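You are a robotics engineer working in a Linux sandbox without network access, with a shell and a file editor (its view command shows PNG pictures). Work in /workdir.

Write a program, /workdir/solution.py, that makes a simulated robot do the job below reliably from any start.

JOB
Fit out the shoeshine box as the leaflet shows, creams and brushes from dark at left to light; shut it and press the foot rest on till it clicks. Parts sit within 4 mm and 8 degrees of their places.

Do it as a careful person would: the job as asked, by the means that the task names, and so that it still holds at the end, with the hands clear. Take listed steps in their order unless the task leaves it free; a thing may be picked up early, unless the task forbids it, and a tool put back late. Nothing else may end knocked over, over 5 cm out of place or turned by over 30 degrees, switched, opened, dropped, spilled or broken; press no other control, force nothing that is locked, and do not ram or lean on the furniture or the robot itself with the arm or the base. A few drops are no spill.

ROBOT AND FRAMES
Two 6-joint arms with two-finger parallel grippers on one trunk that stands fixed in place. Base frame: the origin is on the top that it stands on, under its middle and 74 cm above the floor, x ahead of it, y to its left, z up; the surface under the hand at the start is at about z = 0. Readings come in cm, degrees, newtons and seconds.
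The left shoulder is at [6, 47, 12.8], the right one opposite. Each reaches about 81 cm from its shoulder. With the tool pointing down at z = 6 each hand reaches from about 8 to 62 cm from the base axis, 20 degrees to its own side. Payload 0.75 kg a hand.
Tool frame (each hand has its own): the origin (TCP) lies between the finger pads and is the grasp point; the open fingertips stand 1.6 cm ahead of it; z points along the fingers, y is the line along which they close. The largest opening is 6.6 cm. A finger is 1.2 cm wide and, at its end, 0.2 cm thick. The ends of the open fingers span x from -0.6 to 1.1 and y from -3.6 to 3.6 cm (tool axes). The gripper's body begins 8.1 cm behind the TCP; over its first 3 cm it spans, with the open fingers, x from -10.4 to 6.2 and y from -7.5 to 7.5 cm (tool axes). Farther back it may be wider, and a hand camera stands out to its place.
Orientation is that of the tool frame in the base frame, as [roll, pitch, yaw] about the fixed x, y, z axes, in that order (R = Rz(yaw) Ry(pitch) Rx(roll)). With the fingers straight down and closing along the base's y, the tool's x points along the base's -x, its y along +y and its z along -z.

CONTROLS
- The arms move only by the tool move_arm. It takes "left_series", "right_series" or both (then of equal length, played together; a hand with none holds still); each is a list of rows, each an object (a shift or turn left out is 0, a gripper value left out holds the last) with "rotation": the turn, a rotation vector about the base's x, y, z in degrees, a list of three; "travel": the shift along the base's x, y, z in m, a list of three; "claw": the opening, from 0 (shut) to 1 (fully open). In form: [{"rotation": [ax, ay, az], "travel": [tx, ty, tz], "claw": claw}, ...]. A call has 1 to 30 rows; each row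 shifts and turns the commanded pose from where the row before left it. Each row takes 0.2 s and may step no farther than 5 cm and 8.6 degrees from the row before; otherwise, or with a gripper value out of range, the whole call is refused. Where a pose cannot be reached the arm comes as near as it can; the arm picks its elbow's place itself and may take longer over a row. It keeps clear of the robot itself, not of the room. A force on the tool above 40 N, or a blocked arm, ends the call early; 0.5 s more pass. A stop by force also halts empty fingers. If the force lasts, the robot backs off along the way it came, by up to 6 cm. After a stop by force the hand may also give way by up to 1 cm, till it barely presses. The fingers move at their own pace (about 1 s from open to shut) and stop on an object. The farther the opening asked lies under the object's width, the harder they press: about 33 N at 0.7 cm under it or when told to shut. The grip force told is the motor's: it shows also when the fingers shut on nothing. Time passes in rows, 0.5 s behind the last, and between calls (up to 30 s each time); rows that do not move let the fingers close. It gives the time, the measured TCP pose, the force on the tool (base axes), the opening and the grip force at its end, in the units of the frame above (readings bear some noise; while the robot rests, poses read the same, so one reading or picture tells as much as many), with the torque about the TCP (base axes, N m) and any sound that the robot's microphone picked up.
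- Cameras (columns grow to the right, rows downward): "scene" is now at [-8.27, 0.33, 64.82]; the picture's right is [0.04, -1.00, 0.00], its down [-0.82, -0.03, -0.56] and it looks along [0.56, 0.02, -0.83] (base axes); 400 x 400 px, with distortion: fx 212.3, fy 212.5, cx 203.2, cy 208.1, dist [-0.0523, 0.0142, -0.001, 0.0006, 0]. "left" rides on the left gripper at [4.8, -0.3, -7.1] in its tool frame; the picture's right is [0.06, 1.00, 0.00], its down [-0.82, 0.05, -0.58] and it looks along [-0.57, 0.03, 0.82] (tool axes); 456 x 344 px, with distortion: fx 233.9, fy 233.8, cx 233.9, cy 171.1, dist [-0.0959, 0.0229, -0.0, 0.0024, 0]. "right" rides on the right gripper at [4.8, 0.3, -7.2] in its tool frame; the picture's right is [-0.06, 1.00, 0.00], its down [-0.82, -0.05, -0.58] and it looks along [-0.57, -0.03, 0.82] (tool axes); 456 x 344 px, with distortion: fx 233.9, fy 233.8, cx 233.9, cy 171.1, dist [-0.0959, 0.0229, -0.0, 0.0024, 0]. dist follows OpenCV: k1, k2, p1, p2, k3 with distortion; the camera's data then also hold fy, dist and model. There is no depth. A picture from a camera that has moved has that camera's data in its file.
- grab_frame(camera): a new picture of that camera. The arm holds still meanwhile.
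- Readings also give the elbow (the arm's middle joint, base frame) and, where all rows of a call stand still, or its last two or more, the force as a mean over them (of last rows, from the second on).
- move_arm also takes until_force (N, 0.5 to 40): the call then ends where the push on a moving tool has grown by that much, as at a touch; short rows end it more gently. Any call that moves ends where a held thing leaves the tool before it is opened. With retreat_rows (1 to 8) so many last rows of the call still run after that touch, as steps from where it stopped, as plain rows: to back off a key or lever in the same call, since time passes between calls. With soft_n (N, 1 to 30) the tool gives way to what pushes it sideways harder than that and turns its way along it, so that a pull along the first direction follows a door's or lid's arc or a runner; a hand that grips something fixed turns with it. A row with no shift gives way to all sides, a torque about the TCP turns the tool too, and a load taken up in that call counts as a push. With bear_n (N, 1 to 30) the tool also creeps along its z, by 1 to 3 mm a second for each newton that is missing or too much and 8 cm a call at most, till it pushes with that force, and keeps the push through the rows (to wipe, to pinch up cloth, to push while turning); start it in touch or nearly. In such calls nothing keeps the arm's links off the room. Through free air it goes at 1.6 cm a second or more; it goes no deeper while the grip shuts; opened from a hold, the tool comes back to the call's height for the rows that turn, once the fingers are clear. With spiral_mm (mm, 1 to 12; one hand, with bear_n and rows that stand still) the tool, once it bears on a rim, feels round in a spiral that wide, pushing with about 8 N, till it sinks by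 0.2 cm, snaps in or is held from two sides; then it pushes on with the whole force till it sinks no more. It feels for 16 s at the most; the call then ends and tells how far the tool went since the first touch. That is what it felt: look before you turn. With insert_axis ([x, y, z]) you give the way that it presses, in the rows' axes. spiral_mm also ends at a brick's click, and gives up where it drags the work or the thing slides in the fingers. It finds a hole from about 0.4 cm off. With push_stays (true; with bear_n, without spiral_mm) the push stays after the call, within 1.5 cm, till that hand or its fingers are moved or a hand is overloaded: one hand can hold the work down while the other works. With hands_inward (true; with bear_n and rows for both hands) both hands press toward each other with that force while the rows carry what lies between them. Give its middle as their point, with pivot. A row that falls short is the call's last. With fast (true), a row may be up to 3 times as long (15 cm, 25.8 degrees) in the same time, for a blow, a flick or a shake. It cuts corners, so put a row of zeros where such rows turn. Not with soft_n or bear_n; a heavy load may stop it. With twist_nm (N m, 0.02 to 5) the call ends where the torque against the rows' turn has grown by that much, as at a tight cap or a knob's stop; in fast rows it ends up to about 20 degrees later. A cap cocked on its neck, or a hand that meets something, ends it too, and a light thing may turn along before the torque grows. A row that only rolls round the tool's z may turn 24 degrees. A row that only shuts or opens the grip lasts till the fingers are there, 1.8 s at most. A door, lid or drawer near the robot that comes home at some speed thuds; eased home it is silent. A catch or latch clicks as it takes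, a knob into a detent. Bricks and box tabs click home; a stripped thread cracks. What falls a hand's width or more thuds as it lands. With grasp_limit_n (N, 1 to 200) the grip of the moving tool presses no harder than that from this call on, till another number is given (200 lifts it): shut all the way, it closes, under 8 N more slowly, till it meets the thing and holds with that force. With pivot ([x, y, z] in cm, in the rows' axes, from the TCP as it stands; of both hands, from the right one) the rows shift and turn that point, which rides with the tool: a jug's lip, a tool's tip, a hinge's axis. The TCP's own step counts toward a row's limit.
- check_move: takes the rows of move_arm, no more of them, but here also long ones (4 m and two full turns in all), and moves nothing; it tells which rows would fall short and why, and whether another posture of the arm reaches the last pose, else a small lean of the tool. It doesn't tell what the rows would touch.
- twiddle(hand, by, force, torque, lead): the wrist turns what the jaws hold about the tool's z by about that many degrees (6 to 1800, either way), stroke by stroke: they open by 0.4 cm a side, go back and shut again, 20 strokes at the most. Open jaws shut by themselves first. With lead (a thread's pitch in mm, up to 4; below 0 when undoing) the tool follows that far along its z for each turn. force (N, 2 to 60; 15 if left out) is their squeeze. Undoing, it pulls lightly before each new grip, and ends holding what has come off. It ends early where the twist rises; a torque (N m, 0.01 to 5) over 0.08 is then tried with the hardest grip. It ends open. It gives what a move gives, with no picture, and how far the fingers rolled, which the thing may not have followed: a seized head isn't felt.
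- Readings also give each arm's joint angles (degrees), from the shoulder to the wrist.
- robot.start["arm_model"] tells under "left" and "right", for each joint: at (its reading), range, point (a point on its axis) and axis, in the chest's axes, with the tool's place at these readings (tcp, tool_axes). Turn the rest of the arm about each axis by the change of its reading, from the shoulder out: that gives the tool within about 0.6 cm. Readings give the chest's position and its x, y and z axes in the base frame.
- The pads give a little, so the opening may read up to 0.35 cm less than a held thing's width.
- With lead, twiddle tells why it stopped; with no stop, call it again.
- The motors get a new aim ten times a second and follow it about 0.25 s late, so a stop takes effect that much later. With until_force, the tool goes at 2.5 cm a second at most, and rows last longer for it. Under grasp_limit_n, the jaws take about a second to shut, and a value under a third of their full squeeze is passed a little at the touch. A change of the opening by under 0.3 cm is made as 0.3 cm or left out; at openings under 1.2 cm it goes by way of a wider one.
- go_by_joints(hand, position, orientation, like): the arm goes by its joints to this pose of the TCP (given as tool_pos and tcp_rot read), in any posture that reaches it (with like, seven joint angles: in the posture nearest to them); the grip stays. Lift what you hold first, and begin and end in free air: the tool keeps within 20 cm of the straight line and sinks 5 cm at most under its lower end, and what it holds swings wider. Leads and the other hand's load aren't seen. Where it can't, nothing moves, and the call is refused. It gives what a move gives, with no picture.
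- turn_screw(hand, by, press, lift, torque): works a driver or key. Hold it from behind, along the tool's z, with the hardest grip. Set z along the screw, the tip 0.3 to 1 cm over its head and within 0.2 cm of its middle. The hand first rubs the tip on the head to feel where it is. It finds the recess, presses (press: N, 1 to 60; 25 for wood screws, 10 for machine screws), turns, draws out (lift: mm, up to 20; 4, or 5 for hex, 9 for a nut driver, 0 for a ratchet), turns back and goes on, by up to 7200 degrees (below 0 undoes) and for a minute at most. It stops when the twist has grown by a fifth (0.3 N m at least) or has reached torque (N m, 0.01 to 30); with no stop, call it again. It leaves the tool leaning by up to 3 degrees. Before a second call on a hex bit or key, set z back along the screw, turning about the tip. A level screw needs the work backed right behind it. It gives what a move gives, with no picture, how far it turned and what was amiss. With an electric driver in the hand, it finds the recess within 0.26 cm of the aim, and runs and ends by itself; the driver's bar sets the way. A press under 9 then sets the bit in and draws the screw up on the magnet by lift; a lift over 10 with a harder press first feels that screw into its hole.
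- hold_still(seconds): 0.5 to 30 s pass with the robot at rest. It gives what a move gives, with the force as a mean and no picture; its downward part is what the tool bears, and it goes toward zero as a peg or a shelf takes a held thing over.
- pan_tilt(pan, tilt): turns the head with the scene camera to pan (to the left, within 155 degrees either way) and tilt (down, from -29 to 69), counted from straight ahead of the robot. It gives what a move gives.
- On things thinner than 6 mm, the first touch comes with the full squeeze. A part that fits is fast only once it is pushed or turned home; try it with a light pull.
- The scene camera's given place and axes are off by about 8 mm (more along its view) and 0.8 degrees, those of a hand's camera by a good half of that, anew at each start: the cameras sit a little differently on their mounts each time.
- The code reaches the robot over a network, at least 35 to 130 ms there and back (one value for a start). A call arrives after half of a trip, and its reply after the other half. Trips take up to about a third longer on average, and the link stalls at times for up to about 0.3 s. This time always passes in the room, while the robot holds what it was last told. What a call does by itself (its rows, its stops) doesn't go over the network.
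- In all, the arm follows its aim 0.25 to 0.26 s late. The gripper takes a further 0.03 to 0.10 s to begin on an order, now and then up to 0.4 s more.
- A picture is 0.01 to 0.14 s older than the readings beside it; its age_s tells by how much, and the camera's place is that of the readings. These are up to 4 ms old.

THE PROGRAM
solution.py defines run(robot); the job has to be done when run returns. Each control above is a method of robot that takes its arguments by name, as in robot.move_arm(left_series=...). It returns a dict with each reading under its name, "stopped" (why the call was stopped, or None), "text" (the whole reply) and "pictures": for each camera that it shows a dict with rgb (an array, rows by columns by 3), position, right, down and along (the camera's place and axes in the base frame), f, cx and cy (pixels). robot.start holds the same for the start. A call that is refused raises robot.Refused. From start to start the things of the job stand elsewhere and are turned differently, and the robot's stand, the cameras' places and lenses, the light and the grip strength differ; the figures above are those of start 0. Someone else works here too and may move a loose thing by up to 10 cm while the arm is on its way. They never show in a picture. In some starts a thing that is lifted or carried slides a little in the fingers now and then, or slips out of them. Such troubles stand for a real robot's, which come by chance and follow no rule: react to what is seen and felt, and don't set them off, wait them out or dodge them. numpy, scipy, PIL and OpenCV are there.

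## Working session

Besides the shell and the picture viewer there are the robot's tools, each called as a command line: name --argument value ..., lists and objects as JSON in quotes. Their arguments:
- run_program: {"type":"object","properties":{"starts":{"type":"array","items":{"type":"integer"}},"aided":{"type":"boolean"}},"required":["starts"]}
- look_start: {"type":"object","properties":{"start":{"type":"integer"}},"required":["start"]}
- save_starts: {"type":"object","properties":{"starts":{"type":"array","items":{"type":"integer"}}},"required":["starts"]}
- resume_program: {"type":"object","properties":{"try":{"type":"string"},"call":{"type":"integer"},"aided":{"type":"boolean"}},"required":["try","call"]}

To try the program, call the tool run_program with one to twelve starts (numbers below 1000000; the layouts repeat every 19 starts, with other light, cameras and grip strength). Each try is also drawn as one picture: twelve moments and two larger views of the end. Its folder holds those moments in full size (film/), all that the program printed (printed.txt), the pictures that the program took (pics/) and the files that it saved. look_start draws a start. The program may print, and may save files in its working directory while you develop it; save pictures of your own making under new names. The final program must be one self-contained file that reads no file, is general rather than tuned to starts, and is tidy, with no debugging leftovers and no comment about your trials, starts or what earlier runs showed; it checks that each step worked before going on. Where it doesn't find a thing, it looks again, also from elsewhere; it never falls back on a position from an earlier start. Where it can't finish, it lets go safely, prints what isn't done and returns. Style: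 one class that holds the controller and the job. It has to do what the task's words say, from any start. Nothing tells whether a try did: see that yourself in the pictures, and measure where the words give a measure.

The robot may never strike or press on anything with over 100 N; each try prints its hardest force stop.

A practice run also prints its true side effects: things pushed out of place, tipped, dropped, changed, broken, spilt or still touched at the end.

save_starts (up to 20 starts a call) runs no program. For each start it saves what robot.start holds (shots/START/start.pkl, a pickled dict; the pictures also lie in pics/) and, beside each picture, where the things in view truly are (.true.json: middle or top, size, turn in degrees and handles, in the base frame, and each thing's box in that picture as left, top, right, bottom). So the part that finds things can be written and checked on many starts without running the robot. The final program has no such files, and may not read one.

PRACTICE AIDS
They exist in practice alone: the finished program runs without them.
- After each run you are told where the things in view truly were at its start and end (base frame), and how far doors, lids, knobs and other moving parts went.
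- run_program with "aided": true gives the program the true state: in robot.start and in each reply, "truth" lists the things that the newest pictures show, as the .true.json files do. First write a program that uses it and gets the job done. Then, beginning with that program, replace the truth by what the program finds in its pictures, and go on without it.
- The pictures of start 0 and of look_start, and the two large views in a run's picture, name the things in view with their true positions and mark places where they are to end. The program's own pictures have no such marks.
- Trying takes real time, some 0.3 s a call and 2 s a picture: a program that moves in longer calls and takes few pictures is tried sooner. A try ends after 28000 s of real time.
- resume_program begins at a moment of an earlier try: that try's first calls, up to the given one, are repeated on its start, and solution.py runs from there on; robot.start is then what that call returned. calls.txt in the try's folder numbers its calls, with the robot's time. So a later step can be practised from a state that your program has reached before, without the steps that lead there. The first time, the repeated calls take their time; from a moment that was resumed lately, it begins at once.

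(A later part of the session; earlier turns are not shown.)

```bash
cd /workdir && cat src/e_plan*
```

```text
# ---------------------------------------------------------------- planning

def handling(turns, pinches, gate=0.0, entries=((0, 0),), drops=(0.1,), tilts=(0,), awkward=np.inf):
    """How a kind of part is handled.

    turns: in how many ways, about its z, it may be put in; only round parts have a choice.
    pinches: the places where it can be held.
    gate: the height over its seat at which it enters a groove or hole.
    entries: ways to pass the box's rim with room to spare, as a shift away from the wall and a turn.
    drops, tilts: the heights and the tilts about y at which it may be let go; it lands toward its tilt.
    awkward: the cost of a plan from which on the part is first set down in a better place."""
    releases = [(pose(turn(1, tilt), (-0.02 * tilt, 0, drop + 2 * np.radians(abs(tilt)))),
                 drop * (0.3 if gate else 1) + 0.04 * abs(tilt))
                for drop in drops for tilt in tilts]
    return SimpleNamespace(turns=pose(turn(2, np.arange(turns) * 360 / turns)), pinches=pinches,
                           gate=gate, entries=entries, releases=releases, awkward=awkward)


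def pinch(axis, width, ys, zs, cost=0.0, xs=(0,), depth=0.0):
    """Points where the fingers close along a part's axis, their tips reaching this much deeper than usual."""
    return SimpleNamespace(axis=axis, width=width, points=spots(xs, ys, zs), cost=cost, depth=depth)


FALLEN = 3.0  # the cost of a pinch that is meant for a part that has fallen over
JAR = handling(24, [pinch(0, 4.7, [0], [4.3], 0.1), pinch(0, 4.64, [0], [2.4]), pinch(0, 4.64, [0], [0.9], FALLEN)],
               drops=(0.1, 0.5))
BRUSH = handling(1, [pinch(0, 4, (-3.6, -2.4, -1.2, 0, 1.2, 2.4, 3.6), [2.7]),
                     pinch(2, 3.4, (-3, 0, 3), [1.7], FALLEN)],
                 drops=(0.1, 0.5, 0.9), tilts=(0, -3, 3, -6, 6, -9, 9))
HANDLING = {
    "long divider": handling(1, [pinch(0, 0.6, (-10.5, -9, -7.5, -6.5, 6.5, 7.5, 9, 10.5), (2, 2.8)),
                                 pinch(2, 4, (-10, -6.5, -2, 2, 6.5, 10), [2], FALLEN)],
                             gate=4.1, entries=((0, -15), (0, 15)), drops=(0.1, 1.5)),
    "short divider": handling(1, [pinch(0, 0.6, (-2.6, -1.3, 0, 1.3, 2.6), (2, 2.8)),
                                  pinch(2, 4, (-2, 0, 2), [2], FALLEN, (-0.55, 0.55))],
                              gate=4.1, entries=((0.7, 0),), drops=(0.1, 1.5)),
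    "black cream": JAR, "brown cream": JAR, "white cream": JAR,
    "black brush": BRUSH, "cream brush": BRUSH,
    "lid": handling(1, [pinch(0, 4, (-1, 0, 1), [2.8])], gate=0.55, drops=(0,), awkward=1.5),
    "foot rest": handling(1, [pinch(0, 4, (-2.6, -1.8), [1.1]), pinch(0, 5.1, [2.3], [1.85], 1.2, depth=1),
                              pinch(0, 5.1, [2.3], [1.85], 1.4, depth=0.4), pinch(2, 2.1, (0, 2), [1.05], FALLEN)],
                          gate=1.05, drops=(0.3,)),
    "dauber": handling(24, [pinch(0, 2.5, [0], [6.9]), pinch(0, 1.2, [0], [4], 0.5)], gate=2.2, drops=(0, 0.7)),
    "shoe horn": handling(1, [pinch(1, 0.4, [0], (3.5, 5, 6.5, 8, 9.2)), pinch(0, 3, (-0.65, 0.65), [2], FALLEN)],
                          gate=3.2, drops=(0, 1.2)),
}
# The leaflet's steps: the part, what it sits on, and its place there.
STEPS = (
    ("long divider", "box", at(0, 0, 0.8)),
    ("short divider", "box", at(-3.9, -4, 0.8, 90)),
    ("short divider", "box", at(-3.9, 4, 0.8, 90)),
    ("short divider", "box", at(3.9, 0, 0.8, 90)),
    ("black cream", "box", at(-3.9, -8, 0.8)),
    ("brown cream", "box", at(-3.9, 0, 0.8)),
    ("white cream", "box", at(-3.9, 8, 0.8)),
    ("black brush", "box", at(3.9, -6.1, 0.8)),
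    ("cream brush", "box", at(3.9, 6.1, 0.8)),
    ("lid", "box", at(0, 0, 6.85)),
    ("foot rest", "lid", at(0, 0, 4.45)),
    ("dauber", "box", at(-3.2, 14.9, 0.8)),
    ("dauber", "box", at(3.2, 14.9, 0.8)),
    ("shoe horn", "box", at(0, -14.85, 0.8)),
)
LID_STEP = [kind for kind, _, _ in STEPS].index("lid")
LARGE = ("board", "leaflet", "box", "lid")
WANTED = Counter(["board", "leaflet", "box"] + [kind for kind, _, _ in STEPS])

LOWEST = np.array([-170, -60, 27, -168, 12, -168])
HIGHEST = np.array([170, 67, 150, 168, 108, 168])
EASY = np.array([10, 6, 14, 15, 15, 15])  # a joint this far inside its range costs nothing
LEVERS = np.array([1, 1, 0.8, 0.35, 0.35, 0.25])  # cm that the hand moves for a degree
ARM_ROOM, PALM_ROOM = (1.0, 3.0), (0.7, 2.2)  # the least room, and ample room
STANDOFF = 6.0
HANDOVER_COST = 2.5
# How the hand may differ from a true grasp, and at what cost.
SKEWS = ([(at(yaw=side * angle), cost) for angle, cost in ((0, 0), (5, 1), (10, 3), (15, 6)) for side in (-1, 1)][1:]
         + [(pose(turn(axis, angle), 0.4 * Z), 4.0) for axis in (0, 1) for angle in (-8, 8)])


def strain(room, least, ample):
    """Nothing with ample room, 1 with the least that is allowed, infinite below that."""
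    return np.where(room < least, np.inf, (np.maximum(ample - room, 0) / (ample - least)) ** 2)


def posture_cost(q):
    return strain(np.minimum(q - LOWEST, HIGHEST - q), 0, EASY).sum(-1)


def in_range(q, start):
    """Whether joint angles keep to their ranges, or at least get no worse than at the start."""
    return ((q > np.minimum(LOWEST - 5, start - 1)) & (q < np.maximum(HIGHEST + 3, start + 1))).all(-1)


def arm_clearance(obstacles, upper, fore):
    return np.minimum(clearance(obstacles, upper, UPPER_BALLS, ARM_ROOM[1]),
                      clearance(obstacles, fore, FORE_BALLS, ARM_ROOM[1]))


def reach_cost(arm, stations, width, obstacles, finger_room):
    """The cost of the worst of some tool poses, for many such sets (the first index is the station's)."""
    q = solve(arm, np.array(stations))
    leaps = np.abs(np.diff(q, axis=0)).max((0, 2), initial=0) > 45
    costs = posture_cost(q) + np.where(leaps, np.inf, 0)
    width = np.broadcast_to(width, q.shape[1])
    for angles, cost in zip(q, costs):
        left = np.isfinite(costs).all(0)
        cost[left] += strain(arm_clearance(obstacles, *links(arm, angles[left])[:2]), *ARM_ROOM)
        for room in (PALM_ROOM, finger_room):
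            left = np.isfinite(costs).all(0)
            balls = PALM_BALLS if room is PALM_ROOM else finger_balls(width[left])
            cost[left] += strain(clearance(obstacles, links(arm, angles[left])[2], balls, room[1]), *room)
    return costs.max(0)


@lru_cache(maxsize=None)
def grasps(kind):
    """Tool poses in the part's frame that hold it, with their widths and costs."""
    poses, widths, costs, body = [], [], [], SHAPES[kind]
    for hold in HANDLING[kind].pinches:
        facing = np.roll(np.eye(3), hold.axis - 1, 0) @ turn(1, np.arange(0, 360, 10))
        for point in hold.points:
            for flip in (0, 180):
                poses += list(pose(facing @ turn(2, flip), point) @ at(*(hold.depth * Z - PINCH)))
                widths += [hold.width] * len(facing)
                costs += [hold.cost + 0.08 * norm(point - body.centre)] * len(facing)
    poses, widths, costs, itself = np.array(poses), np.array(widths), np.array(costs), [(body, at())]
    keep = ((clearance(itself, poses, finger_balls(widths + 0.7), 1) > 0.25)
            & (clearance(itself, poses, PALM_BALLS, 2) > 1))
    return SimpleNamespace(poses=poses[keep], widths=widths[keep], costs=costs[keep])


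@lru_cache(maxsize=None)
def all_grasps(kind):
    """The same for each of the turns in which the part may be put in."""
    table, turns = grasps(kind), HANDLING[kind].turns
    return SimpleNamespace(poses=(turns[:, None] @ table.poses).reshape(-1, 4, 4),
                           widths=np.tile(table.widths, len(turns)), costs=np.tile(table.costs, len(turns)))


def varied(poses, costs, count, gap=2.5):
    """The indices of some cheap tool poses that differ from each other."""
    return spaced(apply(poses, np.array([PINCH, PINCH, PINCH, (2, 0, -6)])).reshape(-1, 12), costs, count, gap)


def backed(T, length):
    return T @ at(z=-length)


def picking_cost(arm, tools, widths, obstacles, rise):
    """For each tool pose, the least cost of picking there, and the pose, a little askew if need be."""
    best, where = np.full(len(tools), np.inf), tools.copy()
    pinches = apply(tools, PINCH[None])[:, 0]
    for skew, extra in SKEWS:
        k = np.nonzero(best > extra)[0]
        T = shifted(skew @ shifted(tools[k], -pinches[k]), pinches[k])
        stations = [T, backed(T, STANDOFF / 2), backed(T, STANDOFF), shifted(T, rise * Z)]
        cost = extra + reach_cost(arm, stations, widths[k] + 0.6, obstacles, (0.15, 0.9))
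        better = cost < best[k]
        best[k[better]], where[k[better]] = cost[better], T[better]
    return best, where


def placing_cost(arm, kind, seat, rise, grips, widths, obstacles):
    """For each grip, the least cost of putting the part on its seat, and the pose to let go in."""
    turns = HANDLING[kind].turns
    best, where = np.full(len(grips), np.inf), np.zeros((len(grips), 4, 4))
    for release, extra in HANDLING[kind].releases:
        tools = ((release @ turns)[:, None] @ grips).reshape(-1, 4, 4)
        stations = [seat @ shifted(tools, height * Z) for height in np.array([0, 0.4, 1]) * (rise - release[2, 3])]
        cost = extra + reach_cost(arm, stations, np.tile(widths + 0.4, len(turns)), obstacles, (0.05, 0.6))
        cost = cost.reshape(len(turns), -1)
        better = cost.min(0) < best
        best[better], where[better] = cost.min(0)[better], (release @ turns)[cost.argmin(0)][better]
    return best, where


def sharing_cost(grip, width, others, widths):
    """The cost of a second hand taking hold beside a first that then draws back."""
    first = [(body, backed(grip, back)) for back in (0, STANDOFF)
             for body in (fingers_shape(round(width + 1, 1)), link_shape(PALM))]
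    cost = np.zeros(len(others))
    for back in (0, STANDOFF):
        left = np.isfinite(cost)
        cost[left] += strain(clearance(first, backed(others[left], back), PALM_BALLS, 3.5), 1.5, 3.5)
        left = np.isfinite(cost)
        fingers = finger_balls(widths[left] + 1.2)
        cost[left] += strain(clearance(first, backed(others[left], back), fingers, 1.5), 0.5, 1.5)
    return cost


@lru_cache(maxsize=None)
def sharing_row(kind, k):
    """For each grasp of a kind, the cost of sharing the part with grasp k."""
    table, every = grasps(kind), all_grasps(kind)
    costs = sharing_cost(table.poses[k], table.widths[k], every.poses, every.widths)
    return costs.reshape(-1, len(table.poses)).min(0)


def relay_cost(kind, onward):
    """For each grasp, the cost of handing over to another hand whose grasps cost this much."""
    table = grasps(kind)
    rows = [onward[k] + sharing_row(kind, k) for k in varied(table.poses, onward, 12, 4)]
    return HANDOVER_COST + table.costs + np.min(rows + [np.full(len(onward), np.inf)], 0)


@lru_cache(maxsize=1)
def attitudes():
    return Rotation.random(1500, random_state=0).as_matrix()


def meeting(body, giver, grip, taker, other, places, obstacles):
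    """The least cost of a hand-over at one of some places, and the part's pose there."""
    parts = pose(attitudes()[:, None], places).reshape(-1, 4, 4) @ at(*-(grip[:3, 3] + other[:3, 3]) / 2)
    sides = [(arm, np.array([parts @ G, backed(parts @ G, STANDOFF)])) for arm, G in ((giver, grip), (taker, other))]
    ease = 0.02 * parts[:, 2, 3] + 0.002 * angle_between(parts[:, :3, 2], Z)
    few = np.argsort(ease + sum(posture_cost(solve(arm, tools)).sum(0) for arm, tools in sides))[:150]
    cost = ease[few] + sum(reach_cost(arm, tools[:, few], WIDEST, obstacles, (3, 5)) for arm, tools in sides)
    cost += strain(clearance(obstacles, parts[few], outline(body), 4), 2, 4)
    return cost.min(), parts[few[cost.argmin()]]


def viewpoints(mount, target, distances, tilts):
    """Tool poses from which the hand's camera has a point in the free part of its picture."""
    toward = turn(2, np.arange(0, 360, 20))[:, None] @ turn(1, 180 - np.array(tilts))
    eyes = pose(toward, target).reshape(-1, 1, 4, 4) @ pose(position=-np.outer(distances, Z))
    return eyes.reshape(-1, 1, 4, 4) @ pose(turn(2, np.arange(0, 360, 20)) @ turn(0, -15)) @ inv(mount)


def resample(points, lengths, shares):
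    along = np.r_[0, np.cumsum(lengths + 1e-9)]
    return np.stack([np.interp(shares * along[-1], along, column) for column in points.T], -1)


def best_route(arm, routes, load, obstacles):
    """Of some routes through joint space with the same ends, the roomiest short one."""
    lengths = norm(np.diff(routes, axis=1) * LEVERS)
    count = int(lengths.sum(1).max() / 2.5) + 8
    q = np.array([resample(route, steps, np.linspace(0, 1, count)) for route, steps in zip(routes, lengths)])
    upper, fore, tool = links(arm, q)
    cost = 0.02 * lengths.sum(1) + np.where(in_range(q, q[0, 0]).all(1), 0, np.inf)
    for room, least, ample in ((arm_clearance(obstacles, upper, fore), 1.2, ARM_ROOM[1]),
                               (clearance(obstacles, tool, PALM_BALLS, 4), 1.5, 4),
                               (clearance(obstacles, tool, load, 4), 1.5, 4)):
        least = min(least, room[0, [0, -1]].min() - 0.2)
        cost += strain(room, least, ample).mean(1) * lengths.sum(1) * 0.5
    return routes[cost.argmin()] if np.isfinite(cost.min()) else None
```

```bash
cd /workdir && cat src/a_geo.py && cat src/b_model.py
```

```text
"""Fit out the shoeshine box with two arms.

Lengths are in cm and angles in degrees; poses are 4 x 4 matrices. One Kalman
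filter holds the poses of all things and the errors of the arms and cameras.
It is fed by fitting the edges of small solid models to the pictures. Grasps,
hand-overs and paths are searched against the same models.
"""
from collections import Counter
from functools import lru_cache
from types import SimpleNamespace

import cv2
import numpy as np
from scipy.linalg import block_diag
from scipy.spatial import ConvexHull
from scipy.spatial.transform import Rotation

HANDS = ("left", "right")
X, Y, Z = np.eye(3)


# ---------------------------------------------------------------- geometry

def pose(rotation=np.eye(3), position=(0, 0, 0)):
    rotation, position = np.asarray(rotation, float), np.asarray(position, float)
    T = np.zeros(np.broadcast_shapes(rotation.shape[:-2], position.shape[:-1]) + (4, 4))
    T[..., :3, :3], T[..., :3, 3], T[..., 3, 3] = rotation, position, 1
    return T


def turn(axis, degrees):
    """Rotation matrices about the coordinate axis 0, 1 or 2."""
    angle = np.radians(degrees)
    R = np.zeros(np.shape(angle) + (3, 3))
    i, j = (axis + 1) % 3, (axis + 2) % 3
    R[..., axis, axis] = 1
    R[..., i, i] = R[..., j, j] = np.cos(angle)
    R[..., j, i], R[..., i, j] = np.sin(angle), -np.sin(angle)
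    return R


def at(x=0.0, y=0.0, z=0.0, yaw=0.0):
    return pose(turn(2, yaw), (x, y, z))


def inv(T):
    R = np.swapaxes(T[..., :3, :3], -1, -2)
    return pose(R, -(R @ T[..., :3, 3:])[..., 0])


def apply(T, points):
    return points @ np.swapaxes(T[..., :3, :3], -1, -2) + T[..., None, :3, 3]


def shifted(T, step):
    return pose(position=step) @ T


def motion(v):
    """The pose of a small motion: a shift and a rotation vector."""
    return pose(Rotation.from_rotvec(v[3:], degrees=True).as_matrix(), v[:3])


def twist(T):
    return np.r_[T[:3, 3], Rotation.from_matrix(T[:3, :3]).as_rotvec(degrees=True)]


def adjoint(T):
    """Carries small motions from the frame T to the frame that T is given in."""
    R, A = T[:3, :3], np.zeros((6, 6))
    A[:3, :3] = A[3:, 3:] = R
    A[:3, 3:] = np.radians(np.cross(T[:3, 3], R.T).T)
    return A


def spread(doubt, frame=at()):
    """The covariance of small motions whose parts are independent in the given frame."""
    root = adjoint(frame) * np.array(doubt)
    return root @ root.T


def unit(v):
    return v / np.maximum(norm(v), 1e-9)[..., None]


def norm(v):
    return np.linalg.norm(v, axis=-1)


def angle_between(a, b):
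    return np.degrees(np.arccos(np.clip((unit(a) * unit(b)).sum(-1), -1, 1)))


# -------------------------------------------------------------- kinematics

CRANK = 11.23  # the elbow sits this far ahead of the upper arm's beam


def arm_geometry(model, chest):
    """The shoulder's place and the lengths of the links; the listed third joint does not move."""
    points = np.array(model["point"])
    return SimpleNamespace(shoulder=points[1] + chest, upper=norm(points[3] - points[1]),
                           fore=norm(points[5] - points[3]), hand=norm(model["tcp"] - points[5]))


def links(arm, q):
    """Poses of the upper arm, the forearm and the tool for joint angles q."""
    R1 = turn(2, q[..., 0]) @ turn(1, q[..., 1])
    R2 = R1 @ turn(1, q[..., 2] - 90)
    R3 = R2 @ turn(0, q[..., 3]) @ turn(1, q[..., 4]) @ turn(0, q[..., 5]) @ turn(1, 90)
    elbow = arm.shoulder + arm.upper * R1 @ turn(1, CRANK)[:, 2]
    tip = elbow + arm.fore * R2[..., 0] + arm.hand * R3[..., 2]
    return pose(R1, arm.shoulder), pose(R2, elbow), pose(R3, tip)


def solve(arm, T):
    """Joint angles for tool poses, with the elbow up and the wrist bent down."""
    wrist = T[..., :3, 3] - arm.hand * T[..., :3, 2] - arm.shoulder
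    azimuth = np.degrees(np.arctan2(wrist[..., 1], wrist[..., 0]))
    cosine = (norm(wrist) ** 2 - arm.upper ** 2 - arm.fore ** 2) / (2 * arm.upper * arm.fore)
    bend = np.arccos(np.clip(cosine, -1, 1))
    slope = (np.arctan2(norm(wrist[..., :2]), wrist[..., 2])
             - np.arctan2(arm.fore * np.sin(bend), arm.upper + arm.fore * np.cos(bend)))
    shoulder, elbow = np.degrees(slope) - CRANK, np.degrees(bend) + CRANK
    forearm = turn(2, azimuth) @ turn(1, shoulder + elbow - 90)
    M = np.swapaxes(forearm, -1, -2) @ T[..., :3, :3] @ turn(1, -90)
    hand = (np.arctan2(M[..., 1, 0], -M[..., 2, 0]), np.arccos(np.clip(M[..., 0, 0], -1, 1)),
            np.arctan2(M[..., 0, 1], M[..., 0, 2]))
    return np.stack([azimuth, shoulder, elbow, *np.degrees(hand)], -1)


# ------------------------------------------------------------ solid models

(BLUE, TABLE, WOOD, PALE, BLACK, BROWN, WHITE, CREAM, GREY, RED, ORANGE, BRASS,
 CARD, HOLE, ROBOT) = range(15)
UNKNOWN = -1
BOARD_TOP = 0.9


def solid(corners, colour, form="hull", step=0.4):
    """A convex body: its planes, and samples of its edges with both face normals."""
    corners = np.array(corners, float)
    hull = ConvexHull(corners)
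    planes, face = np.unique(np.round(hull.equations, 5) + 0.0, axis=0, return_inverse=True)
    normals, samples = planes[face.ravel(), :3], []
    for i, (triangle, neighbours) in enumerate(zip(hull.simplices, hull.neighbors)):
        for k, j in enumerate(neighbours):
            if j > i and normals[i] @ normals[j] < 0.9999:
                a, b = corners[np.delete(triangle, k)]
                count = max(1, round(norm(b - a) / step))
                samples += [(a + (b - a) * (n + 0.5) / count, unit(b - a), normals[i], normals[j])
                            for n in range(count)]
    low, high = corners.min(0), corners.max(0)
    return SimpleNamespace(planes=planes, samples=np.array(samples), colour=colour, form=form,
                           triangles=corners[hull.simplices], normals=normals,
                           centre=(low + high) / 2, half=(high - low) / 2,
                           radius=norm(corners - (low + high) / 2).max())


def span(a):
    return (-a, a) if np.isscalar(a) else a


def spots(xs, ys, zs):
    return [(x, y, z) for x in xs for y in ys for z in zs]


def block(x, y, z, colour, step=0.4):
    return solid(spots(span(x), span(y), span(z)), colour, "block", step)


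def drum(radius, z, colour, x=0.0, y=0.0, bevels=(0.0, 0.0)):
    low, high = bevels
    rings = [(radius - low, z[0]), (radius, z[0] + low), (radius, z[1] - high), (radius - high, z[1])]
    corners = [(x + r * np.cos(a), y + r * np.sin(a), h)
               for a in np.radians(range(0, 360, 15)) for r, h in rings]
    return solid(corners, colour, "drum")


def shape(solids, painted=()):
    """A rigid body of several solids; painted ones are seen but have no bulk."""
    low = np.min([s.centre - s.half for s in solids], 0)
    high = np.max([s.centre + s.half for s in solids], 0)
    seen = [*solids, *painted]
    return SimpleNamespace(solids=solids, seen=seen, samples=np.vstack([s.samples for s in seen]),
                           corners=np.unique(np.vstack([s.triangles for s in solids]).reshape(-1, 3), axis=0),
                           centre=(low + high) / 2, half=(high - low) / 2)


def ribs(x, y, z, along):
    """The two ribs of a groove for a divider that runs along x or y."""
    sides = (np.array([-0.85, -0.35]), np.array([0.35, 0.85]))
    if along == "x":
        return [block(x, y + side, z, PALE) for side in sides]
    return [block(x + side, y, z, PALE) for side in sides]


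def box_shape():
    z, rib = (0.8, 7.4), (0.8, 4.8)
    return shape(
        [block(8.4, 12.9, (0, 0.8), WOOD), block((-8.4, -7.5), 12.9, z, WOOD),
         block((7.5, 8.4), 12.9, z, WOOD), block(7.5, (-12.9, -12), z, WOOD),
         block(7.5, (12, 12.9), z, WOOD), block(2.8, (-15.9, -12.9), (0, 4), WOOD),
         block(5.5, (12.9, 16.5), (0, 3), WOOD),
         *ribs(0, (-12, -11.3), rib, "y"), *ribs(0, (11.3, 12), rib, "y"),
         *ribs((6.8, 7.5), 0, rib, "x"), *ribs((-7.5, -6.8), 4, rib, "x"),
         *ribs((-7.5, -6.8), -4, rib, "x")],
        [block(1.6, (-15.15, -14.55), (3.9, 4.01), HOLE),
         *(drum(0.65, (2.9, 3.01), HOLE, x, 14.9) for x in (-3.2, 3.2))])


def jar_shape(colour):
    return shape([drum(2.29, (0, 0.9), colour, bevels=(0.12, 0)), drum(2.32, (0.9, 3.0), PALE),
                  drum(2.29, (3.0, 3.7), colour), drum(2.35, (3.7, 5.2), colour, bevels=(0, 0.1))])


def brush_shape(colour, bristles):
    bulges = 0.45 * unit(np.array(spots(*[(-1, 0, 1)] * 3)))
    back = (np.array(spots((-1.55, 1.55), (-4.55, 4.55), (2.22, 2.95)))[:, None] + bulges).reshape(-1, 3)
    return shape([solid(back, colour, "block"), block(1.63, 4.7, (0, 1.77), bristles)])


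def foot_shape():
    outline = ((1.2, -5.65), (1.76, -5.1), (2.55, 2.4), (1.94, 4.56), (0.63, 5.65))
    plate = [(s * x, y, z) for s in (-1, 1) for x, y in outline for z in (1.6, 2.1)]
    return shape([block(2, (-3.6, 3.35), (0, 1.6), GREY), solid(plate, GREY),
                  block(1.9, (-2.25, -1.75), (2.1, 2.7), GREY)])


def horn_shape():
    outline = ((1.5, 0), (1.5, 2.9), (0.89, 9.9), (0.38, 10.5))
    return shape([solid([(s * x, y, z) for s in (-1, 1) for y in (-0.2, 0.2)
                         for x, z in outline], RED)])


def leaflet_shape():
    sheet = apply(pose(turn(1, -28), (8.7, 0, 0.2)),
                  np.array([(x, y, z) for x in span(0.2) for y in span(21) for z in (0, 29.7)]))
    struts = [[(x, y + d, z) for x, z in ((8.5, 0.3), (-7.5, 0.3), (-1.8, 19.5)) for d in (-0.15, 0.15)]
              for y in (-12.5, 12.5)]
    return shape([solid(sheet, CARD, "slab", step=1), block(9.65, 21, (0, 0.3), CARD, step=1),
                  *(solid(strut, CARD, step=1) for strut in struts)])


def divider_stand(at_y):
    return shape([block(x, (y - 0.5, y + 0.5), (0, 1.1), PALE)
                  for x in ((-1.02, -0.35), (0.35, 1.02)) for y in (-at_y, at_y)])


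SHAPES = {
    "table": shape([block((-12, 69), 72, (-3, 0), TABLE, step=50)]),
    "board": shape([block(16.5, 43, (0, BOARD_TOP), BLUE, step=1)]),
    "leaflet": leaflet_shape(),
    "box": box_shape(),
    "lid": shape([block(8.4, 12.9, (0.55, 1.25), WOOD), block(7.4, 11.9, (0, 0.55), WOOD),
                  block(2, 3.45, (1.25, 4.45), WOOD),
                  *(drum(0.37, (4.45, 5.5), BRASS, 0, y, (0, 0.1)) for y in (-2, 2))]),
    "long divider": shape([block(0.3, 11.9, (0, 4), PALE), *ribs((0.3, 1), 0, (0, 3.9), "x"),
                           *ribs((-1, -0.3), 4, (0, 3.9), "x"),
                           *ribs((-1, -0.3), -4, (0, 3.9), "x")]),
    "short divider": shape([block(0.3, 3.5, (0, 4), PALE)]),
    "black cream": jar_shape(BLACK),
    "brown cream": jar_shape(BROWN),
    "white cream": jar_shape(WHITE),
    "black brush": brush_shape(BLACK, BLACK),
    "cream brush": brush_shape(CREAM, PALE),
    "foot rest": foot_shape(),
    "dauber": shape([drum(0.6, (0, 6.2), ORANGE), drum(1.24, (6.23, 7.52), ORANGE),
                     drum(1.19, (7.52, 9.1), GREY, bevels=(0, 0.22))]),
    "shoe horn": horn_shape(),
}
STANDS = {
    "long divider": divider_stand(9.5),
    "short divider": divider_stand(2.5),
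    "dauber": shape([drum(1.3, (0, 2), PALE)]),
    "shoe horn": shape([block(2.3, 1, (0, 2.1), PALE)]),
}
# Room that is left alone: over the board while things on it are unknown, and the table beside it.
OVER_BOARD = shape([block(16.5, 43, (0, 11.5), UNKNOWN, step=50)])
BESIDE_BOARD = shape([block(25, y, (0, 7), UNKNOWN, step=50) for y in ((-80, -49), (49, 80))])

# Sections of a finger: z, the range in x, and the range in y from its tip's pad outward.
FINGER = np.array([(1.6, -0.11, 0.89, 0.0, 0.15), (-4.4, -2.3, 2.1, 0.62, 2.75),
                   (-8.1, -2.3, 2.1, 0.3, 2.2)])
PINCH = np.array([0.35, 0, 1.1])  # the middle of the fingers' hold, in the tool frame
TIP = np.array([0.39, 0, 1.6])
WIDEST = 6.61
PALM = (((-2, 2), (-7.5, 7.5), (-10.3, -8.1)), ((-10.4, -2), (-2.4, 2.4), (-13, -8.3)),
        ((2, 6.2), (-1.6, 1.6), (-11, -8.3)), ((-3, 3), (-3, 3), (-22, -10.3)))
UPPER_ARM = (((-2.3, 2.3), (-3, 3), (5, 32.3)), ((1, 8.2), (-5, 5), (27.7, 32.3)))
FOREARM = (((0, 30), (-2.7, 2.7), (-2.5, 2.5)), ((-1.5, 7), (-5.2, 5.2), (-1.6, 1.6)))


@lru_cache(maxsize=256)
def fingers_shape(width, grown=0.0, sections=3):
    """The fingers at an opening, in the tool frame."""
    sections = FINGER[:sections] + grown * np.array([1, -1, 1, -1, 1])
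    fingers = [solid([(x, side * (width / 2 + y), z) for z, *s in sections for x in s[:2] for y in s[2:]],
                     ROBOT, step=0.25) for side in (-1, 1)]
    knuckles = [block((0, 2.75), side * (width / 2 + np.array([1, 4.5])), (-7, -4.05), ROBOT) for side in (-1, 1)]
    return shape(fingers, knuckles if grown else ())


@lru_cache(maxsize=16)
def link_shape(blocks, grown=0.0):
    return shape([block(*(np.add(side, (-grown, grown)) for side in sides), ROBOT, step=50)
                  for sides in blocks])


def filling(blocks):
    """Balls (x, y, z, radius) that fill some blocks, with small ones along their edges."""
    balls = []
    for sides in blocks:
        low, high = np.array(sides, float).T
        radius = (high - low).min() / 2
        axes = [np.linspace(a + radius, b - radius, max(2, int((b - a) / radius / 1.3 + 0.3)))
                if b - a > 2.6 * radius else [(a + b) / 2] for a, b in zip(low, high)]
        balls += [(*centre, 1.1 * radius) for centre in spots(*axes)]
        core = block(*np.add(sides, (0.6, -0.6)), ROBOT, step=3)
        balls += [(*centre, 0.8) for centre in core.samples[:, 0]]
    return np.array(balls)


def finger_filling():
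    """Balls along the finger on the +y side, its pad at y = 0."""
    balls = []
    for z in (1.5, 1.1, 0.6, 0.1, -0.5, -1.1, -1.8, -2.6, -3.5, -4.4, -5.6, -7):
        x0, x1, y0, y1 = (np.interp(-z, -FINGER[:, 0], column) for column in FINGER[:, 1:].T)
        radius = (y1 - y0) / 2
        balls += [(x, y0 + radius, z, radius) for x in np.linspace(x0 + radius, x1 - radius, 3)]
        balls += [(x, y1 - 0.08, z, 0.08) for x in (x0 + 0.08, x1 - 0.08)]
    return np.array(balls)


FINGER_BALLS, PALM_BALLS = finger_filling(), filling(PALM)
UPPER_BALLS, FORE_BALLS = filling(UPPER_ARM), filling(FOREARM)


def finger_balls(width):
    """The balls of both fingers, one set for each opening given."""
    finger = FINGER_BALLS + np.asarray(width)[..., None, None] * (0, 0.5, 0, 0)
    return np.concatenate([finger, finger * (1, -1, 1, 1)], -2)


def outline(body, count=120):
    """Some points on a body's edges, as balls of no size."""
    points = body.samples[::max(1, len(body.samples) // count), 0]
    return np.c_[points, np.zeros(len(points))]


def distance(body, points):
    """Signed distance of points from a solid; for a hull, a lower bound of it."""
    if body.form in ("hull", "slab"):
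        d = points @ body.planes[:, :3].T + body.planes[:, 3]
    else:
        d = np.abs(points - body.centre) - body.half
    if body.form == "hull":
        return d.max(-1)
    if body.form == "drum":
        d = np.c_[norm(points[:, :2] - body.centre[:2]) - body.half[0], d[:, 2]]
    return norm(np.maximum(d, 0)) + np.minimum(d.max(-1), 0)


def clearance(obstacles, poses, balls, limit):
    """For each pose, the room (up to limit) between its balls and a list of (shape, pose)."""
    centres = apply(poses, balls[..., :3])
    points = centres.reshape(-1, 3)
    radii = np.broadcast_to(balls[..., 3], centres.shape[:-1]).ravel()
    room = np.full(len(points), float(limit))
    columns, reach = np.ascontiguousarray(points.T), radii + limit
    for body, T in obstacles:
        centre, half = apply(T, body.centre)[0], np.abs(T[:3, :3]) @ body.half
        near = np.nonzero(np.abs(columns[2] - centre[2]) < half[2] + reach)[0]
        for k in (1, 0):
            near = near[np.abs(columns[k, near] - centre[k]) < half[k] + reach[near]]
        local, size, far = (points[near] - T[:3, 3]) @ T[:3, :3], radii[near], reach[near]
        for part in body.solids if len(near) else ():
            k = part.half.argmin()
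            close = np.nonzero(np.abs(local[:, k] - part.centre[k]) < part.half[k] + far)[0]
            gap = distance(part, local[close]) - size[close]
            room[near[close]] = np.minimum(room[near[close]], gap)
    return room.reshape(centres.shape[:-1]).min(-1)
```

```bash
cd /workdir && cat src/c_vision.py
```

```text
# ------------------------------------------------------------------ vision

# Log colours are handled as brightness and two opponent hues.
OPPONENT = np.array([(1 / 3, 1 / 3, 1 / 3), (0.9, 0, -0.9), (-0.6, 1.2, -0.6)], np.float32).T
DARK_OFFSET = 14
NEAR = 19  # pixels to a cm from which on a thing counts as near
GLOSS = 1.0  # how much brighter a black face may look where it mirrors a light
# For each colour: the mean of these three, their spread, and how the first hue changes
# with the brightness. The last row is for UNKNOWN.
COLOURS = np.array([
    (4.71, -0.26, 0.02, 0.25, 0.06, 0.025, -0.02),
    (5.13, 0.38, 0.11, 0.31, 0.11, 0.04, -0.35),
    (4.34, 0.66, -0.02, 0.47, 0.16, 0.04, -0.28),
    (4.70, 0.50, 0.12, 0.52, 0.10, 0.035, -0.28),
    (4.00, 0.09, 0.01, 0.52, 0.09, 0.03, -0.03),
    (4.70, 0.66, -0.05, 0.39, 0.14, 0.07, -0.55),
    (5.40, 0.02, 0.02, 0.22, 0.06, 0.025, -0.22),
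    (5.33, 0.12, 0.05, 0.20, 0.06, 0.025, -0.43),
    (3.80, 0.06, 0.01, 0.46, 0.08, 0.025, -0.05),
    (4.19, 1.20, -0.60, 0.30, 0.20, 0.12, -0.15),
    (4.60, 0.79, 0.13, 0.35, 0.10, 0.04, -0.20),
    (4.10, 1.20, 0.40, 0.50, 0.30, 0.22, -0.04),
    (5.04, 0.10, 0.03, 0.40, 0.08, 0.03, -0.15),
    (3.50, 0.80, -0.02, 0.55, 0.20, 0.06, -0.10),
    (3.67, 0.11, 0.03, 0.60, 0.10, 0.03, -0.02),
    (4.70, 0.25, 0.04, 0.70, 0.40, 0.12, 0.00)], np.float32)


def camera(picture):
    rgb = picture["rgb"].astype(np.float32) + DARK_OFFSET
    grey = rgb.mean(2)
    smooth = (cv2.GaussianBlur(grey, (0, 0), 0.5)[..., None]
              + cv2.GaussianBlur(rgb - grey[..., None], (0, 0), 0.9))
    axes = Rotation.from_matrix(np.c_[picture["right"], picture["down"], picture["along"]])
    return SimpleNamespace(
        image=np.maximum(smooth, 5), size=np.array(grey.shape[::-1]), tint=np.zeros(3),
        focal=np.array([picture["f"], picture.get("fy", picture["f"])]),
        middle=np.array([picture["cx"], picture["cy"]]),
        lens=np.array(picture.get("dist", np.zeros(5)), float),
        given=pose(axes.as_matrix(), picture["position"]))


def halved(cam):
    """The picture at half its resolution, for things so near that the models are too coarse."""
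    image = cv2.resize(cam.image, None, fx=0.5, fy=0.5, interpolation=cv2.INTER_AREA)
    return SimpleNamespace(image=image, size=cam.size // 2, focal=cam.focal / 2, middle=cam.middle / 2 - 0.25,
                           lens=cam.lens)


def distort(cam, m):
    k1, k2, p1, p2, k3 = cam.lens
    x, y = m[..., 0], m[..., 1]
    r2 = np.minimum(x * x + y * y, 4)
    radial = 1 + r2 * (k1 + r2 * (k2 + r2 * k3))
    return np.stack([x * radial + 2 * p1 * x * y + p2 * (r2 + 2 * x * x),
                     y * radial + 2 * p2 * x * y + p1 * (r2 + 2 * y * y)], -1)


def project(cam, points):
    return distort(cam, points[..., :2] / np.maximum(points[..., 2:], 0.5)) * cam.focal + cam.middle


def rays(cam, pixels):
    m = wanted = (pixels - cam.middle) / cam.focal
    for _ in range(5):
        m = m + wanted - distort(cam, m)
    return unit(np.c_[m, np.ones(len(m))])


def in_picture(cam, points, margin=3):
    pixels = project(cam, points)
    return (points[..., 2] > 2) & ((pixels > margin) & (pixels < cam.size - 1 - margin)).all(-1)


def cast(items, directions):
    """Distance, colour and normal where rays first meet a list of (shape, pose)."""
    depth = np.full(len(directions), 1e3)
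    colour, normal = np.full(len(directions), UNKNOWN), np.zeros((len(directions), 3))
    for body, T in items:
        eye, R = inv(T)[:3, 3], T[:3, :3]
        among = rays_near(directions, apply(T, body.centre)[0], norm(body.half))
        local = directions[among] @ R
        for part in body.seen if len(among) else ():
            near = rays_near(local, part.centre - eye, part.radius)
            if not len(near):
                continue
            rate = local[near] @ part.planes[:, :3].T + 1e-12
            t = -(part.planes[:, :3] @ eye + part.planes[:, 3]) / rate
            entries = np.where(rate < 0, t, -1e9)
            first, index = entries.max(1), among[near]
            hit = (first > 0) & (first < np.where(rate > 0, t, 1e9).min(1)) & (first < depth[index])
            index = index[hit]
            depth[index], colour[index] = first[hit], part.colour
            normal[index] = part.planes[entries[hit].argmax(1), :3] @ R.T
    return depth, colour, normal


def rays_near(directions, centre, radius):
    along = directions @ centre
    return np.nonzero((centre @ centre - along ** 2 < radius ** 2) & (along > -radius))[0]


def trace(cam, body, T, others):
    """The edges of a body that should show: points, pixels, normals, colours, Jacobian."""
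    point, direction, face_a, face_b = np.swapaxes(body.samples, 0, 1)
    to_eye = inv(T)[:3, 3] - point
    a, b = (face_a * to_eye).sum(1), (face_b * to_eye).sum(1)
    crease = (a > 0) & (b > 0) & ((face_a * face_b).sum(1) < 0.6)
    keep = ((a * b < 0) | crease) & in_picture(cam, apply(T, point))
    point, direction = point[keep], direction[keep]
    seen = apply(T, point)
    pixel = project(cam, seen)
    rates = np.stack([project(cam, apply(T, point + 0.01 * e)) - pixel for e in np.eye(3)], -1) * 100
    tangent = np.einsum("nij,nj->ni", rates, direction)
    normal = unit(tangent)[:, ::-1] * (-1, 1)
    sides = rays(cam, np.r_[pixel - 0.3 * normal, pixel + 0.3 * normal])
    depth, colour, facing = (v.reshape(2, len(pixel), *v.shape[1:])
                             for v in cast([(body, T), *others], sides))
    shows = ((colour[0] != colour[1]) | ((facing[0] * facing[1]).sum(1) < 0.8)
             | (np.abs(depth[0] - depth[1]) > 0.6))
    nearer, farther = np.sort(depth, 0) - norm(seen)
    slack = 0.15 + 0.005 * norm(seen)
    keep = (shows & (farther > -slack) & (nearer < slack) & (nearer > -slack - 0.6 * (a * b < 0)[keep])
            & (norm(tangent) > 0.25 * cam.focal[0] / norm(seen)))
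    if body.seen[0].colour != ROBOT:
        colour[(colour == ROBOT) & (depth > norm(seen) + 3)] = UNKNOWN
        keep &= (colour != ROBOT).all(0)
    slope = np.einsum("nij,ni->nj", rates, normal)
    return SimpleNamespace(pixel=pixel[keep], normal=normal[keep], colour=colour[:, keep],
                           length=norm(tangent[keep]),
                           jacobian=np.c_[slope, np.radians(np.cross(point, slope))][keep])


def contrasts(cam, edges, reach):
    """How strongly the expected change of colour shows at offsets across each edge."""
    offsets = np.arange(-reach - 1, reach + 1.01, 0.5)
    profile = 0
    for aside in (-1.2, 0, 1.2):
        start = edges.pixel + aside * edges.normal[:, ::-1] * (1, -1)
        p = (start[:, None] + offsets[:, None] * edges.normal[:, None]).astype(np.float32)
        profile += cv2.remap(cam.image, p[..., 0], p[..., 1], cv2.INTER_LINEAR,
                             borderMode=cv2.BORDER_REPLICATE) / 3
    profile = (np.log(profile) if reach > 5 else profile / profile.mean(1, keepdims=True)) @ OPPONENT
    change = 0.5 * (profile[:, 4:] - profile[:, :-4]) + profile[:, 3:-1] - profile[:, 1:-3]
    a, b = edges.colour
    expected, size = COLOURS[b, :3] - COLOURS[a, :3], norm(change)
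    known = (a != UNKNOWN) & (b != UNKNOWN) & (norm(expected) > 0.38)
    shining = expected + np.outer(1 * (b == BLACK) - (a == BLACK), (GLOSS, 0, 0))
    match = np.einsum("nok,snk->sno", change, unit(np.array([expected, shining]))).max(0)
    contrast = np.where(known[:, None], 0.8 * np.maximum(match, 0) + 0.2 * size * (match > -0.3 * size), size)
    return offsets[2:-2], contrast, np.where(known, 1.0, 0.6) * np.minimum(edges.length * 0.1, 1)


def saturate(contrast):
    return contrast ** 2 / (contrast ** 2 + 0.04)


def search(J, offsets, contrast, weight, rounds=5, tries=1200):
    """Cross-entropy search for the best fit, with a unit Gaussian prior."""
    gain = saturate(contrast)
    gain = ((gain - 0.7 * gain.mean(1, keepdims=True)) * weight[:, None]).astype(np.float32)
    random, mean, spread = np.random.default_rng(0), np.zeros(6), np.eye(6)
    for _ in range(rounds):
        u = np.r_[[mean], random.multivariate_normal(mean, spread, tries)]
        blur = max(1.0, 0.5 * np.sqrt(((J @ spread) * J).sum(1).mean()))
        index = np.clip(np.round((u @ J.T - offsets[0]) * 2).astype(int), 0, len(offsets) - 1)
        score = cv2.GaussianBlur(gain, (0, 0), blur, sigmaY=0.01)[np.arange(len(J)), index].sum(1)
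        best = u[np.argsort(0.15 * (u ** 2).sum(1) - 100 * score / (weight.sum() + 10))[:tries // 25]]
        mean, spread = best.mean(0), 1.3 * np.cov(best.T) + 1e-6 * np.eye(6)
    return mean


def refine(J, offsets, contrast, weight, u, widths):
    """Robust least squares onto the nearest contrast peaks; gives the data's information."""
    a, b, c = contrast[:, :-2], contrast[:, 1:-1], contrast[:, 2:]
    is_peak = (b > a) & (b >= c)
    order = np.argsort(-b * is_peak, 1)[:, :5]
    place = offsets[1:-1] + 0.25 * (a - c) / np.minimum(a - 2 * b + c, -1e-6) * is_peak
    place, height = (np.take_along_axis(v, order, 1) for v in (place, saturate(b * is_peak)))
    step = np.zeros(6)
    for width in widths:
        share = height * np.exp(-0.5 * ((place - (J @ step)[:, None]) / width) ** 2)
        share *= (weight / (3 * width ** 2) / (share.sum(1) + 0.15))[:, None]
        information = (J.T * share.sum(1)) @ J
        step = np.linalg.solve(information + np.eye(6), J.T @ (share * place).sum(1) - u)
    found = (height * np.exp(-0.5 * (place - (J @ step)[:, None]) ** 2)).max(1)
    return u + step, information, found


def learnt(covariance, H, root, u, information):
    """The change of a state and its new covariance after a fit of the motion root @ u, whose slopes are H."""
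    gain = covariance @ H.T @ np.linalg.inv(root).T
    return gain @ u, covariance - gain @ (np.eye(6) - np.linalg.inv(np.eye(6) + information)) @ gain.T


def align(cam, body, T, covariance, others):
    """Fit a body, expected at pose T in the camera's frame, to the picture's edges.

    The result's small motion is root @ u, where u has a unit Gaussian prior."""
    values, vectors = np.linalg.eigh(covariance)
    root, u = vectors * np.sqrt(np.maximum(values, 1e-10)), np.zeros(6)
    edges = trace(cam, body, T, others)
    if len(edges.pixel) < 12:
        return None
    if np.median(edges.length) > NEAR and body.seen[0].colour != ROBOT:
        return align(halved(cam), body, T, covariance, others)
    J = edges.jacobian @ root
    doubt = np.percentile(norm(J), 80)
    if doubt > 1.5:
        u = search(J, *contrasts(cam, edges, int(min(3 * doubt + 4, 40))))
    for reach, widths in ((6, (2.2, 2.2, 1.6, 1.6, 1.2)), (4, (1.5, 1.2, 1, 0.8, 0.8, 0.8)))[int(doubt < 0.7):]:
        if u.any():
            edges = trace(cam, body, T @ motion(root @ u), others)
        if len(edges.pixel) < 12:
            return None
        offsets, contrast, weight = contrasts(cam, edges, reach)
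        u, information, found = refine(edges.jacobian @ root, offsets, contrast, weight, u, widths)
    return SimpleNamespace(root=root, u=u, information=information, pose=T @ motion(root @ u),
                           quality=found @ weight / weight.sum(), amount=weight.sum())
```

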